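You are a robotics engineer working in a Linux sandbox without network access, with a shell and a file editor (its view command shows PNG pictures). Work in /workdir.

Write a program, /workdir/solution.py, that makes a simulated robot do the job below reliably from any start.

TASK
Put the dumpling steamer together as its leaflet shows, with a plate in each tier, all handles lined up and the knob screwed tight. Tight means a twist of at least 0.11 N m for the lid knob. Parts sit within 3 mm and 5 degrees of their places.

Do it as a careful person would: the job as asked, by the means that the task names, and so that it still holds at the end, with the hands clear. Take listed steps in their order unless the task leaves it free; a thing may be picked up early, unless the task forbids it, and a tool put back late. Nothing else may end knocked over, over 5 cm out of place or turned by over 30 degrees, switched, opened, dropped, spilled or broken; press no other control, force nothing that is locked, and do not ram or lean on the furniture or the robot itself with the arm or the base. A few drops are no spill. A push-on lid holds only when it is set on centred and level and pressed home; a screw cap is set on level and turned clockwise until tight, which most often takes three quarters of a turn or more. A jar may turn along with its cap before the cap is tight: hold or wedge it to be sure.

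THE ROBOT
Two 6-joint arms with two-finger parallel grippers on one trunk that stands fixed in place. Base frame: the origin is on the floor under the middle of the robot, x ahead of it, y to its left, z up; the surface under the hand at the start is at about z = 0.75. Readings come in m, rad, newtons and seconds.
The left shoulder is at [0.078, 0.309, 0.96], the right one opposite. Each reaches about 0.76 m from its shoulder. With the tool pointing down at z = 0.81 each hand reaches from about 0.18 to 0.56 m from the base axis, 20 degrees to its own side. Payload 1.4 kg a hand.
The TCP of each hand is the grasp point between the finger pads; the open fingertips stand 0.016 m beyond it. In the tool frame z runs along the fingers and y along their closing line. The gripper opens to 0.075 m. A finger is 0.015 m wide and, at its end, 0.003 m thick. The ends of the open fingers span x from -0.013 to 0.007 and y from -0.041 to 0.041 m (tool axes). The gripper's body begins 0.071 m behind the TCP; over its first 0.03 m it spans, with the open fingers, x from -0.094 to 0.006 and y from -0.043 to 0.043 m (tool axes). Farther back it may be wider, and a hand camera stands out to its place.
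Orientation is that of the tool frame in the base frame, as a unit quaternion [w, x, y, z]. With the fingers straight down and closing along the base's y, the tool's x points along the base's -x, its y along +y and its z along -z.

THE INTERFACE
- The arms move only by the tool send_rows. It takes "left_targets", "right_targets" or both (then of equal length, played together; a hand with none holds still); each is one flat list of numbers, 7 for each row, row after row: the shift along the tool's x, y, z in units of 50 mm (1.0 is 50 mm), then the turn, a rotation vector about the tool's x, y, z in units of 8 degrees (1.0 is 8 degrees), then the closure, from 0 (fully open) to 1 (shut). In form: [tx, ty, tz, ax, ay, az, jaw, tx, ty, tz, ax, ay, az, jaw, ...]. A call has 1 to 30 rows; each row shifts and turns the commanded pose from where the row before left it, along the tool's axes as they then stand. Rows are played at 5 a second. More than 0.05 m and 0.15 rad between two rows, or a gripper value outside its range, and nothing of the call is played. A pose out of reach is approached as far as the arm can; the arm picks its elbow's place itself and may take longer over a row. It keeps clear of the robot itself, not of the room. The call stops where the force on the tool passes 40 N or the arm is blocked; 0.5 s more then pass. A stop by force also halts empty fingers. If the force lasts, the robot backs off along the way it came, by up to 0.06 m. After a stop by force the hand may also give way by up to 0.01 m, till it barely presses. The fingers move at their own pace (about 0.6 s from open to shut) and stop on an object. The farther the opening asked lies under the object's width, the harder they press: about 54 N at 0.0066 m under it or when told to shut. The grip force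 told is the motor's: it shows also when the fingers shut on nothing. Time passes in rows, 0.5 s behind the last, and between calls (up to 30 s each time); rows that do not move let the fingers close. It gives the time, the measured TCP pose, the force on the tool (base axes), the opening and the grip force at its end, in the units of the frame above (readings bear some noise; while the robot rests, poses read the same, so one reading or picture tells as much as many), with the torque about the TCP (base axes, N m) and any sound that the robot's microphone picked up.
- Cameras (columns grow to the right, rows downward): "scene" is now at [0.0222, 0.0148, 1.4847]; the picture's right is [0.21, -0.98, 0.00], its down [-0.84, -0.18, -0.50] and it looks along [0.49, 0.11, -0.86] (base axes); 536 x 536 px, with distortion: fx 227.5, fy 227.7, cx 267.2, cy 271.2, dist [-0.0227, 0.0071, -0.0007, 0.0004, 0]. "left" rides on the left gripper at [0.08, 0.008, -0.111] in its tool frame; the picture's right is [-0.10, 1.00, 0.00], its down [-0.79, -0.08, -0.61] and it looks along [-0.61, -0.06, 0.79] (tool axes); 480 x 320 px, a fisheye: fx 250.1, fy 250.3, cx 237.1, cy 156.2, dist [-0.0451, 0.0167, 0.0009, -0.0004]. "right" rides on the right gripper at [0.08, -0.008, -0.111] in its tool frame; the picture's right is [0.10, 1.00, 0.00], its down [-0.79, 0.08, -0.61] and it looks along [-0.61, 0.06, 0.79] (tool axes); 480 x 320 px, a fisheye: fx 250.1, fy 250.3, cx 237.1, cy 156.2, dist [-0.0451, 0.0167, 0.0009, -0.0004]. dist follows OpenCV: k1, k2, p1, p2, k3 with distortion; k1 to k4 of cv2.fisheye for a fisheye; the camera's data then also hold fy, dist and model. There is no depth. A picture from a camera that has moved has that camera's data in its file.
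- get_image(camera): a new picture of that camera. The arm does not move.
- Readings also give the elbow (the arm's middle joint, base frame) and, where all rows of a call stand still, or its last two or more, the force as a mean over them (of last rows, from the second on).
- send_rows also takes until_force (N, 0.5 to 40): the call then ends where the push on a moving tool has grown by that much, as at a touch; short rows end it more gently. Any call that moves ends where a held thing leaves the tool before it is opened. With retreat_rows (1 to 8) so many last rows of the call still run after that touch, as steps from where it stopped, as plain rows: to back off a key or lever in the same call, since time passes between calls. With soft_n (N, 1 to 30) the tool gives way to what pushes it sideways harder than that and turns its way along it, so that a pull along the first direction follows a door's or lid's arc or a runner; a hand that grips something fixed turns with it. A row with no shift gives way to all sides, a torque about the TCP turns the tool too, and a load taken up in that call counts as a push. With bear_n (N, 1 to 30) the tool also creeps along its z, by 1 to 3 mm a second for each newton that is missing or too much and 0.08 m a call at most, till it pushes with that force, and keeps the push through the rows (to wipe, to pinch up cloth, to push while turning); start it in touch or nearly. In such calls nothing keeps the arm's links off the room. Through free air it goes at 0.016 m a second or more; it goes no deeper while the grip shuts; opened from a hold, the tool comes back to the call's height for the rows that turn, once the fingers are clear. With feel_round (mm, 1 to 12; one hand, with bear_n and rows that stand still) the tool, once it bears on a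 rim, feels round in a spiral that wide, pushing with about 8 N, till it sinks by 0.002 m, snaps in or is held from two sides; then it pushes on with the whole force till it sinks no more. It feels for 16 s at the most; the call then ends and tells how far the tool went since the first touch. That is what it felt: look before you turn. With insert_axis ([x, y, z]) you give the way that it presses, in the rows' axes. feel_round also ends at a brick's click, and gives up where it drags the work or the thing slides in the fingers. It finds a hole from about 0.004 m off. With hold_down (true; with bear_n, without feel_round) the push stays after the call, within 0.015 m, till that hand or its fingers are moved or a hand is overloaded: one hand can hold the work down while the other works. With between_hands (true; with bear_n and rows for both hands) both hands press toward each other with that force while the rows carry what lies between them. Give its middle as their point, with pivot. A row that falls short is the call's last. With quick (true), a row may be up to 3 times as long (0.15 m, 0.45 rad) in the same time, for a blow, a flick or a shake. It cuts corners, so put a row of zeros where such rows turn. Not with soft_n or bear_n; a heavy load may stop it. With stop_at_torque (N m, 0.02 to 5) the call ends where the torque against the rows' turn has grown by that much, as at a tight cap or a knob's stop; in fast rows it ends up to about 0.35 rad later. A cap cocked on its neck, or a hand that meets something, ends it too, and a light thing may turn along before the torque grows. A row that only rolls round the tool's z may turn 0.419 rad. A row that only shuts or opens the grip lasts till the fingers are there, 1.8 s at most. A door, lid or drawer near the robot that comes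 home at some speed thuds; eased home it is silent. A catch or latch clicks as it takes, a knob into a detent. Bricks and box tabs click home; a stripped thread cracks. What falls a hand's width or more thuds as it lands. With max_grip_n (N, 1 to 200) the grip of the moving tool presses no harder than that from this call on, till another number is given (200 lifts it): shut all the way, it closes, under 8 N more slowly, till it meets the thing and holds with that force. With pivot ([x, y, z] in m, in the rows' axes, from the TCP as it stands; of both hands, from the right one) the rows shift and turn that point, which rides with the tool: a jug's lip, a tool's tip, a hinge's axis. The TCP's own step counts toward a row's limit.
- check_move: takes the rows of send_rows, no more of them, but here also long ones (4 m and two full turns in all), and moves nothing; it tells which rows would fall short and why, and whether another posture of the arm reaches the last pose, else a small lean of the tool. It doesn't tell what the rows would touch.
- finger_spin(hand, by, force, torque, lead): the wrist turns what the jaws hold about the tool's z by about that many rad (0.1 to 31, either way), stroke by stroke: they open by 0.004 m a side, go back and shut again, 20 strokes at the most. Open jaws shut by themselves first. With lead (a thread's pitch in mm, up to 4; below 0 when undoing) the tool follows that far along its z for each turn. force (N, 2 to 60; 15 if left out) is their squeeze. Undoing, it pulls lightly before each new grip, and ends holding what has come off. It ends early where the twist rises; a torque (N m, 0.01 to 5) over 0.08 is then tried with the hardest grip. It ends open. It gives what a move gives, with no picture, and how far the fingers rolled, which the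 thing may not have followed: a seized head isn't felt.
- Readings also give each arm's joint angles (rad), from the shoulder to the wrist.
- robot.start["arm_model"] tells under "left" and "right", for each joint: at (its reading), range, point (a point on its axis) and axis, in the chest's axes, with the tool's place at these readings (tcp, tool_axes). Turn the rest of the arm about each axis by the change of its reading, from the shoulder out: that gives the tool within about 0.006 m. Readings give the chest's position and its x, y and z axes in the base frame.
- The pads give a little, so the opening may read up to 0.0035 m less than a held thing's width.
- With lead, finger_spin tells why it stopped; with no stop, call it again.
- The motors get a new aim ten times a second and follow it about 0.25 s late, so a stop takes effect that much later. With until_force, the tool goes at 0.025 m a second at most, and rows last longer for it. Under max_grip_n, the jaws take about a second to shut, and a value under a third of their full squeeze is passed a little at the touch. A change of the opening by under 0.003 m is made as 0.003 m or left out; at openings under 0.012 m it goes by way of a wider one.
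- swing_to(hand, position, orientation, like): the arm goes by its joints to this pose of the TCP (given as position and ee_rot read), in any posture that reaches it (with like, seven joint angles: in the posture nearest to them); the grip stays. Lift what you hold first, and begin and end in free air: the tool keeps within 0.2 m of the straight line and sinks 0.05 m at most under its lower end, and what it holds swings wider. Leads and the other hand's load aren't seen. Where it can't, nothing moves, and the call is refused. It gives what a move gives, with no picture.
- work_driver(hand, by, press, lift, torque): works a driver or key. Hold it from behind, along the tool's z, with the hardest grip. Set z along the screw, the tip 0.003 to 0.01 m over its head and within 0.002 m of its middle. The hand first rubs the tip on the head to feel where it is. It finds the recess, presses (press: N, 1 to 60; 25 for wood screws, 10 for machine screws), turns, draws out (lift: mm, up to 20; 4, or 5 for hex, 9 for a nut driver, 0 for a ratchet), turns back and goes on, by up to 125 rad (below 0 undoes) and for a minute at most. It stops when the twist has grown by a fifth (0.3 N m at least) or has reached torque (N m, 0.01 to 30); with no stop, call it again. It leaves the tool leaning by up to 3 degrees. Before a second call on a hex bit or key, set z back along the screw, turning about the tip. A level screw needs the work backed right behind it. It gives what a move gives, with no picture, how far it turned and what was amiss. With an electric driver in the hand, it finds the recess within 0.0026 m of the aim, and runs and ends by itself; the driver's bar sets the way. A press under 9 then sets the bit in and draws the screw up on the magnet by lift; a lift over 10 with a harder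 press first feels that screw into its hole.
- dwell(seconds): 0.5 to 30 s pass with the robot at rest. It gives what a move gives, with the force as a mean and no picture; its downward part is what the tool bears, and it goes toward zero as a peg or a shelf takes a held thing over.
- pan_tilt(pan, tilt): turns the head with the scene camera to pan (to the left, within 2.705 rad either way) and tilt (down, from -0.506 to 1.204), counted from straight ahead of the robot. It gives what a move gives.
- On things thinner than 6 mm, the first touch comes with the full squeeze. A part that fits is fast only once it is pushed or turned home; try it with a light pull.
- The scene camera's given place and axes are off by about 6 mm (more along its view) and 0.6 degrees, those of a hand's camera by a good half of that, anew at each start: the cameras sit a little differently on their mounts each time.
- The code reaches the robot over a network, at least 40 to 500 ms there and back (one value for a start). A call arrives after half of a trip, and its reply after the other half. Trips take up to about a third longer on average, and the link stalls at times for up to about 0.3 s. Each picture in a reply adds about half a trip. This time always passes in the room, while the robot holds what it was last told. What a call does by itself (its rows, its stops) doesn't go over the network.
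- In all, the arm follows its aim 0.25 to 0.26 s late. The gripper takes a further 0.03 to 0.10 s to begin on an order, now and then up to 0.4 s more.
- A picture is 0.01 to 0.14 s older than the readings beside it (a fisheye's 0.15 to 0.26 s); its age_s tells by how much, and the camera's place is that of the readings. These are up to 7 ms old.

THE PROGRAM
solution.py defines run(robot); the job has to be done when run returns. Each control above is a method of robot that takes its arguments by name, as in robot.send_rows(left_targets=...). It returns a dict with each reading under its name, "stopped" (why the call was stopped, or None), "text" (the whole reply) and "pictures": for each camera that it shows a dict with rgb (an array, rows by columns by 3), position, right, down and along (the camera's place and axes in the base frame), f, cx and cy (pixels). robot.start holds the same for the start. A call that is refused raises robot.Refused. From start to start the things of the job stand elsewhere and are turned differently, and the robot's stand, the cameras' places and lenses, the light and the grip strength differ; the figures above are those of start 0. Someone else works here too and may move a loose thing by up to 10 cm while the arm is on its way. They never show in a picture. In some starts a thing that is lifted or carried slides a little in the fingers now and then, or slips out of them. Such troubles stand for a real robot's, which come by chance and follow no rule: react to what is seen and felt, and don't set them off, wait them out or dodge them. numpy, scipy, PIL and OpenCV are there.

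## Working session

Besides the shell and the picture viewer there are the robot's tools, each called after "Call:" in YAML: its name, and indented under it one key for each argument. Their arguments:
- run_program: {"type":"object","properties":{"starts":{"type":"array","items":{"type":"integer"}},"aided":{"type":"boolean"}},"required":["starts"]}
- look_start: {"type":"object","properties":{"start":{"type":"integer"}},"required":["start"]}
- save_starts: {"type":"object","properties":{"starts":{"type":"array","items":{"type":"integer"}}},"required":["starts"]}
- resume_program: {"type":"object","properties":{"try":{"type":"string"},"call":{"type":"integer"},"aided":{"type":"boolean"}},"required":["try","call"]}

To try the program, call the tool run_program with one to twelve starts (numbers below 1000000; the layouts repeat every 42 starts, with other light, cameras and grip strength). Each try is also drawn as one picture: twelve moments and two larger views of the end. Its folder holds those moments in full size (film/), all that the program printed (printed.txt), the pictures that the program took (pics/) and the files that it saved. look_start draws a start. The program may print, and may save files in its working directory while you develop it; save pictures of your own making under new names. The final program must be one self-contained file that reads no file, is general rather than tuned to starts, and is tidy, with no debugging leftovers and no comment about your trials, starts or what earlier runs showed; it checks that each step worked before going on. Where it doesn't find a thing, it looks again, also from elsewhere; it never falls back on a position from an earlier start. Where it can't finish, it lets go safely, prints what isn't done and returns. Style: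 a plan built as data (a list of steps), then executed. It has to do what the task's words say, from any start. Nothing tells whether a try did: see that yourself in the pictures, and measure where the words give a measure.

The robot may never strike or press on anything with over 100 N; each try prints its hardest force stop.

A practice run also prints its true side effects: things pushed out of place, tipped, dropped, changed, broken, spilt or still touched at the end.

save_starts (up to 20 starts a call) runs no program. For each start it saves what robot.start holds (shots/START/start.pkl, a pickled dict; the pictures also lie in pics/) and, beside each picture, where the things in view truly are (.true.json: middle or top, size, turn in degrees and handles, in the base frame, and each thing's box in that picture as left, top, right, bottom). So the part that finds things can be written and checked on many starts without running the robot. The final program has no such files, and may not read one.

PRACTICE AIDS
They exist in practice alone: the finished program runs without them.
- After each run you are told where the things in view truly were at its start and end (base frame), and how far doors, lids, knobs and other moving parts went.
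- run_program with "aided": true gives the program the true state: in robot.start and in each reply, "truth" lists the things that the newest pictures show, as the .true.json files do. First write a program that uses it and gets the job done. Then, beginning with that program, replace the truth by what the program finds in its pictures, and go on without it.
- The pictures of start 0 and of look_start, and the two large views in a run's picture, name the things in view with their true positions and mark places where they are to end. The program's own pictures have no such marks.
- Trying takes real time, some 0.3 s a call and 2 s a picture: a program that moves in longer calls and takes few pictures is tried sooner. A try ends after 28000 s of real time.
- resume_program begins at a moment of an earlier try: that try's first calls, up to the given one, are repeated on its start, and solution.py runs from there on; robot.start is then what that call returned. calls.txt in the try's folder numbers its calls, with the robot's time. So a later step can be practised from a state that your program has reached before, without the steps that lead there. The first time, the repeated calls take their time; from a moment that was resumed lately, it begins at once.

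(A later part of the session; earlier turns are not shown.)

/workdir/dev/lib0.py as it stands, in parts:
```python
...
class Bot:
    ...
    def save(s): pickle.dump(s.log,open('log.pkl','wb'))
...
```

```bash
cd /workdir; grep -v "bias \[" runs/054_start146/trace.txt | cut -c1-190 | head -130; grep -v "bias \[" runs/054_start41/trace.txt | cut -c1-190 | sed -n '15,50p'
```

```text
   0.0 c0 STEP set up the cameras and find the pot
   2.1 c2 left jaws 75 -> 75.0 0.1
   5.2 c3 left travel<park n1 to [ 170  552 1019] off [ 0.5  1.5 -0.6] 0.2 F [-0.2 -1.4 -0.8] Tz -0.06 
   5.2 c4 left mount True [-0.0  0.5 -3.8]
   6.3 c5 right jaws 75 -> 75.0 0.0
   8.0 c6 right travel<park n1 to [ 237 -331 1001] off [-2.5 -1.2  0.6] 0.3 F [2.9 1.1 2.2] Tz -0.06 
   8.0 c7 right mount True [-4.1  0.1  1.8]
   8.0 c8 SURVEY stack 0 
   8.0 c8     [513 560 754] lid err [ 7.8 13.6 -3.6] yaw 0.7 tilt 1.4/0
   8.0 c8     [ 440 -330  754] plate err [ 1.9  3.1 -3.3] yaw 0.0 tilt 0.8/0
   8.0 c8     [ 247 -309  754] plate err [ 0.4  3.2 -3.5] yaw 0.0 tilt 0.3/0
   8.0 c8     [ 282 -107  754] plate err [ 2.0  4.0 -3.6] yaw 0.0 tilt 0.6/0
   8.0 c8     [362 116 753] pot err [-0.1  5.2  3.5] yaw -0.4 tilt 0.4/0
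   8.0 c8     [258 613 754] tier err [ 3.7 12.8 -3.8] yaw -0.4 tilt 1.9/0
   8.0 c8     [268 349 754] tier err [ 2.7  9.1 -3.8] yaw 0.2 tilt 0.6/0
   8.0 c8     [517 317 754] tier err [ 5.4  9.2 -3.2] yaw 0.1 tilt 5.3/6
   8.0 c8     [210  77 754] knob err [1.0 6.5 4.0] yaw 0.0 tilt 0.0/0
  14.5 c9 right travel<stand_by n1 to [ 406 -298  855] off [ 1.3  2.4 -0.3] 0.6 F [-0.9 -0.8  1.7] Tz 0.03 
  14.5 c10   pic4 prepare<attempt<attempt q 0.72 (108+27) moved 3.6 2.1 plate err [ 2.5  2.7 -2.5] yaw 0.0 tilt 2.1/0 [0.3s]
  17.8 c11 right travel<park n1 to [ 241 -329 1001] off [1.3 0.6 1.1] 0.4 F [-1.0  1.4 -1.5] Tz -0.05 
  20.3 c12 left travel<stand_by n1 to [212 595 874] off [-2.0 -1.3 -1.2] 0.4 F [ 0.6 -0.8  1.4] Tz 0.02 
  20.3 c13   pic5 prepare<attempt<attempt q 0.63 (221+49) moved 21.3 3.8 tier err [-5.3 20.9 -0.4] yaw -2.3 tilt 3.0/0 [0.6s]
  26.5 c14 left travel<stand_by n3 to [314 116 886] off [-1.1 -0.3 -2.1] 0.8 F [0.2 0.6 1.8] Tz -0.04 
  26.5 c15   pic6 prepare<attempt<attempt q 0.76 (173+47) moved 24.4 2.7 pot err [ -5.8 -12.5  -0.0] yaw -2.1 tilt 0.0/0 [0.2s]
  26.5 c15 DONE set up the cameras and find the pot
  26.5 c15 STEP knob within reach
  33.3 c16 left travel<park n3 to [ 171  551 1017] off [ 0.5  0.8 -2.8] 0.5 F [-3.7 -3.5 -3.7] Tz -0.09 
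  33.3 c17 SURVEY stack 1 pot err [-3.5 -1.3  0.0] yaw 0.1 tilt 0.0/0
  33.3 c17     [505 561 755] lid err [ 0.2 14.5 -3.4] yaw 1.1 tilt 2.2/0
  33.3 c17     [ 438 -333  755] plate err [-0.2 -0.4 -2.7] yaw 0.0 tilt 1.7/0
  33.3 c17     [ 246 -315  754] plate err [-1.1 -3.6 -3.7] yaw 0.0 tilt 0.8/0
  33.3 c17     [ 279 -114  754] plate err [-1.3 -2.7 -3.5] yaw 0.0 tilt 0.5/0
  33.3 c17     [250 616 753] tier err [-4.7 15.0 -4.9] yaw 0.5 tilt 3.7/0
  33.3 c17     [260 345 755] tier err [-4.7  4.6 -2.9] yaw 0.9 tilt 1.4/0
  33.3 c17     [513 316 753] tier err [ 0.3  7.3 -3.7] yaw 0.6 tilt 3.9/6
  33.3 c17     [205  70 754] knob err [-4.0 -1.0  4.0] yaw 0.0 tilt 0.0/0
  38.9 c18 left travel<stand_by n3 to [221 141 825] off [-1.2  0.7 -0.7] 0.2 F [ 0.3 -1.7  1.0] Tz 0.02 
  38.9 c19   pic8 POSES 75 35 -11 18 25 36 24 29 26 20 -5 -8 -1 -2 19 9 13 17 12 18 10 -11 12 17 24 21 knob err [-7.2 -7.4  2.2] yaw 0.0 tilt 0.0/0
  38.9 c19 PLAN knob right final False cost 1.5 from [202.0  64.0 752.0] to [480.0 -80.0 754.0] tilt 45 yaw 139 -> 80
  53.5 c20 left travel<park n3 to [ 171  550 1020] off [ 0.6 -0.2 -0.3] 0.6 F [ 0.6 -1.6 -1.8] Tz 0.03 
  54.6 c21 right jaws 54 -> 54.0 0.1
  60.6 c22 right travel<pick n3 to [222  45 833] off [-0.5 -1.0 -1.5] 0.4 F [-1.3 -1.7 -0.2] Tz -0.01 
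  60.6 c23   pic9 look<pick<lay_out_knob q 0.05 (0+52) moved 10.9 1.8 knob err [-6.2 -6.5  3.8] yaw 0.0 tilt 0.4/0 [0.1s]
  60.6 c23 TROUBLE the right camera does not find the knob where it is expected look<pick<lay_out_knob
  61.9 c24 right jaws 54 -> 54.0 0.1
  63.7 c25 right recover<attempt n1 to [243  28 861] off [ 0.2  1.1 -0.3] 0.2 F [-0.5  0.7 -0.9] Tz -0.05 
  69.5 c26 right travel<park n1 to [ 240 -330 1001] off [-0.5 -0.3  1.0] 0.1 F [-5.0 -0.5 -4.8] Tz 0.11 
  69.5 c27 SURVEY stack 1 pot err [-2.4  0.9  0.0] yaw 0.0 tilt 0.0/0
  69.5 c27     [505 561 755] lid err [ 0.2 14.5 -3.4] yaw 1.1 tilt 2.2/0
  69.5 c27     [ 438 -333  755] plate err [-0.2 -0.4 -2.7] yaw 0.0 tilt 1.7/0
  69.5 c27     [ 246 -315  754] plate err [-1.1 -3.6 -3.7] yaw 0.0 tilt 0.8/0
  69.5 c27     [ 279 -114  754] plate err [-1.3 -2.7 -3.5] yaw 0.0 tilt 0.5/0
  69.5 c27     [250 616 753] tier err [-4.7 15.0 -4.9] yaw 0.5 tilt 3.7/0
  69.5 c27     [260 345 755] tier err [-4.7  4.6 -2.9] yaw 0.9 tilt 1.4/0
  69.5 c27     [513 316 753] tier err [ 0.3  7.3 -3.7] yaw 0.6 tilt 3.9/6
  69.5 c27     [410  32 754] knob err [201.0 -38.5   4.0] yaw 0.0 tilt 0.0/0
  69.5 c28 SURVEY stack 1 pot err [-2.4  0.9  0.0] yaw 0.0 tilt 0.0/0
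  69.5 c28     [505 561 755] lid err [ 0.2 14.5 -3.4] yaw 1.1 tilt 2.2/0
  69.5 c28     [ 438 -333  755] plate err [-0.2 -0.4 -2.7] yaw 0.0 tilt 1.7/0
  69.5 c28     [ 246 -315  754] plate err [-1.1 -3.6 -3.7] yaw 0.0 tilt 0.8/0
  69.5 c28     [ 279 -114  754] plate err [-1.3 -2.7 -3.5] yaw 0.0 tilt 0.5/0
  69.5 c28     [250 616 753] tier err [-4.7 15.0 -4.9] yaw 0.5 tilt 3.7/0
  69.5 c28     [260 345 755] tier err [-4.7  4.6 -2.9] yaw 0.9 tilt 1.4/0
  69.5 c28     [513 316 753] tier err [ 0.3  7.3 -3.7] yaw 0.6 tilt 3.9/6
  69.5 c28     [330 332 754] knob err [121.0 261.5   4.0] yaw 0.0 tilt 0.0/0
  78.4 c29 left travel<stand_by n1 to [330 339 839] off [ 0.7  0.3 -0.1] 0.4 F [-1.9 -0.8  0.6] Tz 0.02 
  78.4 c30   pic12 POSES -15 -12 -1 -6 -19 -12 -15 -20 -15 -13 -23 -23 -21 2 -4 -3 -23 -14 -14 -2 -15 -17 -13 -12 -21 -11 knob err [118.2 243.5   8.1] yaw 0.0 tilt 71.0/0
  91.2 c31 left travel<park n1 to [ 169  551 1019] off [-1.2  0.9 -1.1] 0.4 F [-1.1 -1.9 -2.3] Tz 0.00 
  91.2 c32 SURVEY stack 1 pot err [-2.4  0.9  0.0] yaw 0.0 tilt 0.0/0
  91.2 c32     [505 561 755] lid err [ 0.2 14.5 -3.4] yaw 1.1 tilt 2.2/0
  91.2 c32     [ 438 -333  755] plate err [-0.2 -0.4 -2.7] yaw 0.0 tilt 1.7/0
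  91.2 c32     [ 246 -315  754] plate err [-1.1 -3.6 -3.7] yaw 0.0 tilt 0.8/0
  91.2 c32     [ 279 -114  754] plate err [-1.3 -2.7 -3.5] yaw 0.0 tilt 0.5/0
  91.2 c32     [250 616 753] tier err [-4.7 15.0 -4.9] yaw 0.5 tilt 3.7/0
  91.2 c32     [260 345 755] tier err [-4.7  4.6 -2.9] yaw 0.9 tilt 1.4/0
  91.2 c32     [513 316 753] tier err [ 0.3  7.3 -3.7] yaw 0.6 tilt 3.9/6
  91.2 c32     [693 320 754] knob err [483.5 249.0   4.0] yaw 0.0 tilt 0.0/0
  95.8 c33 left travel<stand_by n1 to [582 320 910] off [1.1 0.3 2.5] 0.8 F [-4.5  0.4  1.9] Tz -0.04 
  95.8 c34   pic14 POSES 3 -3 -1 -0 0 2 7 7 -0 -3 1 7 -7 -1 9 6 9 -3 2 -4 3 6 -1 -1 1 3 knob err [464.1 256.0   8.3] yaw 0.0 tilt 97.0/0
 104.6 c35 left travel<stand_by n1 to [541 216 849] off [-1.3  0.8 -1.2] 0.6 F [-3.3  0.0  0.1] Tz 0.04 
 104.6 c36   pic15 POSES 9 16 3 2 15 32 29 25 23 13 14 20 14 4 25 21 15 22 22 27 9 5 17 24 38 11 knob err [457.7  97.4  10.8] yaw 0.0 tilt 97.0/0
 104.6 c36   pic15 POSES 1 -6 9 5 23 23 18 23 10 -5 6 16 13 20 12 1 -0 16 32 20 25 6 17 16 26 18 knob err [479.0 -73.2   9.9] yaw 0.0 tilt 97.0/0
 120.6 c37 left travel<park n1 to [ 171  550 1020] off [ 1.0 -0.4 -0.3] 0.3 F [-0.5 -5.3 -4.9] Tz -0.01 
 121.7 c38 right jaws 75 -> 75.0 0.0
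 124.6 c39 right travel<stand_by n1 to [422 -73 849] off [-1.2  2.0 -0.8] 0.4 F [-2.4 -1.9  0.5] Tz 0.02 
 124.6 c40   pic16 POSES -25 -21 -30 -28 -14 -23 -37 -30 -24 -17 -27 -12 -17 -28 -14 -26 -10 -24 -22 -20 -28 -18 -27 -29 -13 -17 knob err [217.8 -59.8  13.6] yaw 0.0 tilt 97.0/0
 134.3 c41 right travel<park n1 to [ 239 -329 1002] off [-0.7  1.3  1.9] 0.3 F [-0.9  1.0 -1.3] Tz -0.05 
 138.0 c42 left travel<stand_by n1 to [445 218 882] off [-0.6  0.9 -0.5] 0.3 F [-2.3  1.3 -0.6] Tz 0.00 
 138.0 c43   pic17 POSES -7 15 14 6 3 5 9 0 1 -3 3 3 15 -5 6 -5 27 23 3 1 16 -3 7 11 12 5 knob err [300.6  65.8   7.2] yaw 0.0 tilt 97.0/0
 138.0 c43   pic17 POSES -2 2 -17 -1 -15 -5 -26 -14 -4 13 -16 7 11 -6 -14 -16 -15 1 -23 -11 -12 -6 5 -14 -2 -6 knob err [291.9 441.4   4.9] yaw 0.0 tilt 71.0/0
 153.0 c44 left travel<stand_by n1 to [495 194 882] off [-0.2 -0.1 -0.6] 0.2 F [-3.1 -0.5 -0.4] Tz 0.02 
 153.0 c45   pic18 POSES 12 15 -3 -2 -12 14 30 15 13 3 6 5 -1 6 6 5 -3 9 11 13 7 -4 4 16 18 5 knob err [466.2  89.6   7.0] yaw 0.0 tilt 71.0/0
 164.1 c46 left travel<park n1 to [ 171  550 1021] off [0.6 0.4 0.9] 0.3 F [-0.4 -1.1 -1.6] Tz -0.02 
 167.6 c47 right travel<stand_by n3 to [246   7 881] off [ 0.0  1.0 -1.4] 0.2 F [-1.5 -3.8 -1.3] Tz -0.09 
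 167.6 c48   pic19 POSES 78 23 1 -4 47 53 37 4 6 28 38 22 35 28 6 3 58 64 43 11 -6 32 31 18 31 35 knob err [-10.6  11.3   3.6] yaw 0.0 tilt 0.0/0
 167.6 c48   pic19 POSES -14 -10 -19 -26 -22 -18 -22 -12 -30 3 -22 -27 -13 -36 -12 -23 -20 -13 -20 7 -18 -17 -25 -13 -17 -17 knob err [-12.7 182.0  11.4] yaw 0.0 tilt 97.0/0
 167.6 c48   pic19 POSES 6 2 19 -11 -5 3 -5 22 20 9 7 -3 -8 10 14 -10 -10 9 6 0 9 14 15 -2 -1 1 knob err [214.7 -48.2   9.1] yaw 0.0 tilt 71.0/0
 190.9 c49 right travel<park n3 to [ 240 -332 1000] off [ 0.3 -1.6 -0.4] 0.5 F [-3.5  2.0 -4.2] Tz -0.04 
 198.7 c51 left travel<stand_by n3 to [239 143 823] off [ 0.8 -0.2 -2.2] 0.6 F [-1.1  1.6  0.0] Tz 0.04 
 198.7 c52   pic20 POSES 71 21 1 20 36 31 29 36 8 5 -5 9 7 1 -6 -4 13 16 12 17 6 12 14 32 33 9 knob err [-10.7  -2.3   2.1] yaw 0.0 tilt 0.0/0
 198.7 c52 PLAN knob right final False cost 1.7 from [198.0  69.0 752.0] to [470.0 -80.0 754.0] tilt 30 yaw 168 -> 110
 215.0 c53 left travel<park n3 to [ 172  551 1017] off [ 1.7  1.3 -2.5] 0.6 F [0.9 3.3 2.5] Tz -0.07 
 216.0 c54 right jaws 54 -> 54.0 0.0
 223.7 c56 right travel<pick n3 to [215  64 835] off [-2.5 -0.3 -0.6] 0.6 F [ 1.0 -0.6 -0.4] Tz 0.02 
 223.7 c57   pic21 look<pick<lay_out_knob q 0.04 (0+49) moved 6.5 0.3 knob err [-10.4  -1.4   2.0] yaw 0.0 tilt 0.1/0 [0.1s]
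 223.7 c57 TROUBLE the right camera does not find the knob where it is expected look<pick<lay_out_knob
 225.0 c58 right jaws 54 -> 54.0 0.1
 226.8 c59 right recover<attempt n1 to [234  60 870] off [-0.1 -0.2  0.4] 0.5 F [-0.8  0.1 -0.4] Tz -0.01 
 233.5 c60 right travel<park n1 to [ 242 -329 1000] off [ 1.7  0.8 -0.2] 0.6 F [-1.6  0.5 -1.1] Tz 0.03 
 233.5 c61 SURVEY stack 1 pot err [-2.4  0.9  0.0] yaw 0.0 tilt 0.0/0
 233.5 c61     [505 561 755] lid err [ 0.2 14.5 -3.4] yaw 1.1 tilt 2.2/0
 233.5 c61     [ 438 -333  755] plate err [-0.2 -0.4 -2.7] yaw 0.0 tilt 1.7/0
 233.5 c61     [ 246 -315  754] plate err [-1.1 -3.6 -3.7] yaw 0.0 tilt 0.8/0
 233.5 c61     [ 279 -114  754] plate err [-1.3 -2.7 -3.5] yaw 0.0 tilt 0.5/0
 233.5 c61     [250 616 753] tier err [-4.7 15.0 -4.9] yaw 0.5 tilt 3.7/0
 233.5 c61     [260 345 755] tier err [-4.7  4.6 -2.9] yaw 0.9 tilt 1.4/0
 233.5 c61     [513 316 753] tier err [ 0.3  7.3 -3.7] yaw 0.6 tilt 3.9/6
 233.5 c61     [408  32 754] knob err [198.5 -38.5   4.0] yaw 0.0 tilt 0.0/0
 233.5 c62 SURVEY stack 1 pot err [-2.4  0.9  0.0] yaw 0.0 tilt 0.0/0
 233.5 c62     [505 561 755] lid err [ 0.2 14.5 -3.4] yaw 1.1 tilt 2.2/0
 233.5 c62     [ 438 -333  755] plate err [-0.2 -0.4 -2.7] yaw 0.0 tilt 1.7/0
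 233.5 c62     [ 246 -315  754] plate err [-1.1 -3.6 -3.7] yaw 0.0 tilt 0.8/0
 233.5 c62     [ 279 -114  754] plate err [-1.3 -2.7 -3.5] yaw 0.0 tilt 0.5/0
 233.5 c62     [250 616 753] tier err [-4.7 15.0 -4.9] yaw 0.5 tilt 3.7/0
 233.5 c62     [260 345 755] tier err [-4.7  4.6 -2.9] yaw 0.9 tilt 1.4/0
 233.5 c62     [513 316 753] tier err [ 0.3  7.3 -3.7] yaw 0.6 tilt 3.9/6
 233.5 c62     [330 335 754] knob err [121.0 264.0   4.0] yaw 0.0 tilt 0.0/0
 242.2 c63 left travel<stand_by n1 to [327 342 838] off [-2.1  1.0 -1.1] 0.3 F [-1.9  0.0 -0.3] Tz 0.03 
 242.2 c64   pic24 POSES -19 -12 -1 -11 -19 -11 -16 -20 -18 -12 -24 -21 -27 -3 -1 -9 -27 -12 -13 -5 -14 -11 -17 -16 -22 -11 knob err [119.4 253.1   7.3] yaw 0.0 tilt 71.0/0
 254.1 c65 left travel<park n1 to [ 169  551 1021] off [-0.8  0.9  1.1] 0.1 F [-1.0 -4.9 -3.2] Tz 0.03 
   9.7 c8     [367 395 754] tier err [ 2.3  5.1 -4.0] yaw -0.7 tilt 0.6/0
   9.7 c8     [538 394 754] tier err [ 2.7  4.4 -4.1] yaw -1.1 tilt 0.1/0
   9.7 c8     [570  47 754] knob err [-11.0   1.5   2.0] yaw 0.0 tilt 0.0/68
  17.6 c9 right travel<stand_by n1 to [ 300 -218  864] off [-1.4  1.0 -0.6] 0.3 F [ 0.3 -0.9  0.8] Tz 0.04 
  17.6 c10   pic4 prepare<attempt<attempt q 0.76 (108+22) moved 7.2 1.5 plate err [-0.6 -1.6 -3.2] yaw 0.0 tilt 0.4/0 [0.3s]
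  21.1 c11 right travel<park n1 to [ 240 -329 1000] off [ 0.5  1.5 -0.1] 0.4 F [-5.0  1.5 -4.4] Tz 0.01 
  23.7 c12 left travel<stand_by n1 to [355 521 860] off [-2.3 -1.0 -0.9] 0.1 F [0.1 0.9 2.2] Tz -0.05 
  23.7 c13   pic5 prepare<attempt<attempt q 0.60 (196+47) moved 19.1 6.4 tier err [ 1.8 -2.8 -5.4] yaw -3.4 tilt 2.9/0 [0.7s]
  28.2 c14 left travel<stand_by n1 to [409 147 873] off [0.1 1.0 0.1] 0.6 F [ 4.7 -3.5  0.4] Tz 0.11 
  28.2 c15   pic6 prepare<attempt<attempt q 0.66 (163+40) moved 7.3 3.7 pot err [ 2.9  1.8 -0.0] yaw -3.3 tilt 0.0/0 [0.2s]
  28.2 c15 DONE set up the cameras and find the pot
  28.2 c15 STEP knob within reach
  33.1 c16 left travel<park n1 to [ 167  550 1018] off [-2.7 -0.4 -1.9] 0.5 F [-0.5 -2.3 -0.1] Tz 0.02 
  33.1 c17 SURVEY stack 1 pot err [ 0.5 -0.9 -0.0] yaw -0.7 tilt 0.0/0
  33.1 c17     [538 581 754] lid err [ 2.8  0.8 -4.2] yaw -0.7 tilt 0.3/0
  33.1 c17     [ 324 -239  755] plate err [ 0.6 -1.7 -2.5] yaw 0.0 tilt 0.7/0
  33.1 c17     [ 608 -110  754] plate err [ 0.3 -1.6 -2.7] yaw 0.0 tilt 1.9/6
  33.1 c17     [373 -37 755] plate err [ 1.5 -0.3 -3.0] yaw 0.0 tilt 1.1/0
  33.1 c17     [367 579 755] tier err [ 1.6 -0.2 -3.1] yaw -1.6 tilt 1.0/0
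  33.1 c17     [367 391 754] tier err [ 2.1  0.5 -4.3] yaw -0.3 tilt 0.2/0
  33.1 c17     [537 391 754] tier err [ 2.4  0.5 -4.1] yaw -0.1 tilt 0.2/0
  33.1 c17     [575  45 754] knob err [-6.0 -1.0  2.0] yaw 0.0 tilt 0.0/68
  42.6 c19 left travel<stand_by n3 to [555  54 832] off [ 1.2  1.2 -3.3] 0.4 F [-4.4  1.1 -0.8] Tz 0.01 
  42.6 c20   pic8 POSES 4 9 1 -6 76 79 79 23 28 22 7 8 7 12 7 64 64 -15 -4 25 26 16 7 7 9 16 knob err [ 1.4 -0.3  4.4] yaw 0.0 tilt 71.0/68
  53.6 c21 left travel<park n3 to [ 169  549 1020] off [-0.8 -0.6  0.2] 0.1 F [-1.9 -1.5 -2.0] Tz -0.06 
  57.3 c22 right travel<stand_by n1 to [528 -46 856] off [ 0.2 -2.3  1.2] 0.3 F [-3.1 -2.4  0.0] Tz 0.02 
  57.3 c23   pic9 POSES 2 4 10 2 69 71 15 -1 3 2 13 5 11 11 12 1 2 -2 -3 2 -1 17 -6 -3 -4 4 knob err [-0.9 -4.4  3.0] yaw 0.0 tilt 70.9/68
  57.3 c23 DONE knob within reach
  57.3 c23 STEP first tier on the pot
  67.1 c24 right travel<park n1 to [ 238 -329  999] off [-1.5  1.5 -1.0] 0.5 F [ 0.2  0.8 -1.2] Tz -0.03 
  67.1 c25 SURVEY stack 1 pot err [ 0.5 -0.9 -0.0] yaw -0.7 tilt 0.0/0
  67.1 c25     [538 581 754] lid err [ 2.8  0.8 -4.2] yaw -0.7 tilt 0.3/0
  67.1 c25     [ 324 -239  755] plate err [ 0.6 -1.7 -2.5] yaw 0.0 tilt 0.7/0
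  67.1 c25     [ 608 -110  754] plate err [ 0.3 -1.6 -2.7] yaw 0.0 tilt 1.9/6
  67.1 c25     [373 -37 755] plate err [ 1.5 -0.3 -3.0] yaw 0.0 tilt 1.1/0
  67.1 c25     [367 579 755] tier err [ 1.6 -0.2 -3.1] yaw -1.6 tilt 1.0/0
```

```bash
cd /workdir; ls runs/053_start160/pics/*.png | xargs -n1 basename | tr '\n' ' '; cat dev/fm.py; cat runs/053_start160/pics/059_scene.json | head -c 600; python - <<'EOF'
from PIL import Image
d='/workdir/runs/053_start160/pics/'
ims=[Image.open(d+'059_scene.png').crop((100,200,340,360)).resize((480,320),Image.LANCZOS)]+[Image.open(d+n+'.png') for n in ('050_left','063_left')]
d='/workdir/runs/053_start146/pics/'
ims+=[Image.open(d+n+'.png') for n in ('031_right','053_right','079_left')]
W=Image.new('RGB',(1440,640))
for i,im in enumerate(ims): W.paste(im,(i%3*480,i//3*320))
W.save('/tmp/c.png')
EOF
```

```text
000_left.png 000_right.png 000_scene.png 004_left.png 008_right.png 009_scene.png 012_right.png 016_left.png 018_left.png 021_scene.png 023_right.png 026_scene.png 029_left.png 032_left.png 034_left.png 038_left.png 044_scene.png 050_left.png 059_scene.png 063_left.png 064_right.png 073_scene.png 077_left.png 078_right.png 083_left.png 085_left.png 090_scene.png 095_left.png 096_right.png import sys,cv2,numpy as np
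run=sys.argv[1]; cols=int(sys.argv[2]); sc=float(sys.argv[3]); ims=[]
for i in sys.argv[4:]:
    r=run
    if ':' in i: r,i=i.split(':')
    im=cv2.imread(f'/workdir/runs/{r}/fits/{int(i):03d}.jpg')
    if im is None: im=np.zeros((640,960,3),np.uint8)
    if im.shape[0]>700: im=im[200:840,56:1016]
    ims.append(cv2.resize(im,None,fx=sc,fy=sc,interpolation=cv2.INTER_AREA))
while len(ims)%cols: ims.append(ims[0]*0)
cv2.imwrite('/tmp/c.png',np.vstack([np.hstack(ims[i:i+cols]) for i in range(0,len(ims),cols)]))
{"position": [0.0261, 0.0246, 1.4917], "right": [0.3228, -0.9465, 0.0], "down": [-0.7694, -0.2624, -0.5824], "along": [0.5513, 0.188, -0.8129], "f": 232.8, "cx": 267.2, "cy": 271.2, "fy": 233.0, "dist": [-0.0227, 0.0071, -0.0007, 0.0004, 0], "model": "radial", "age_s": 0.039}
```

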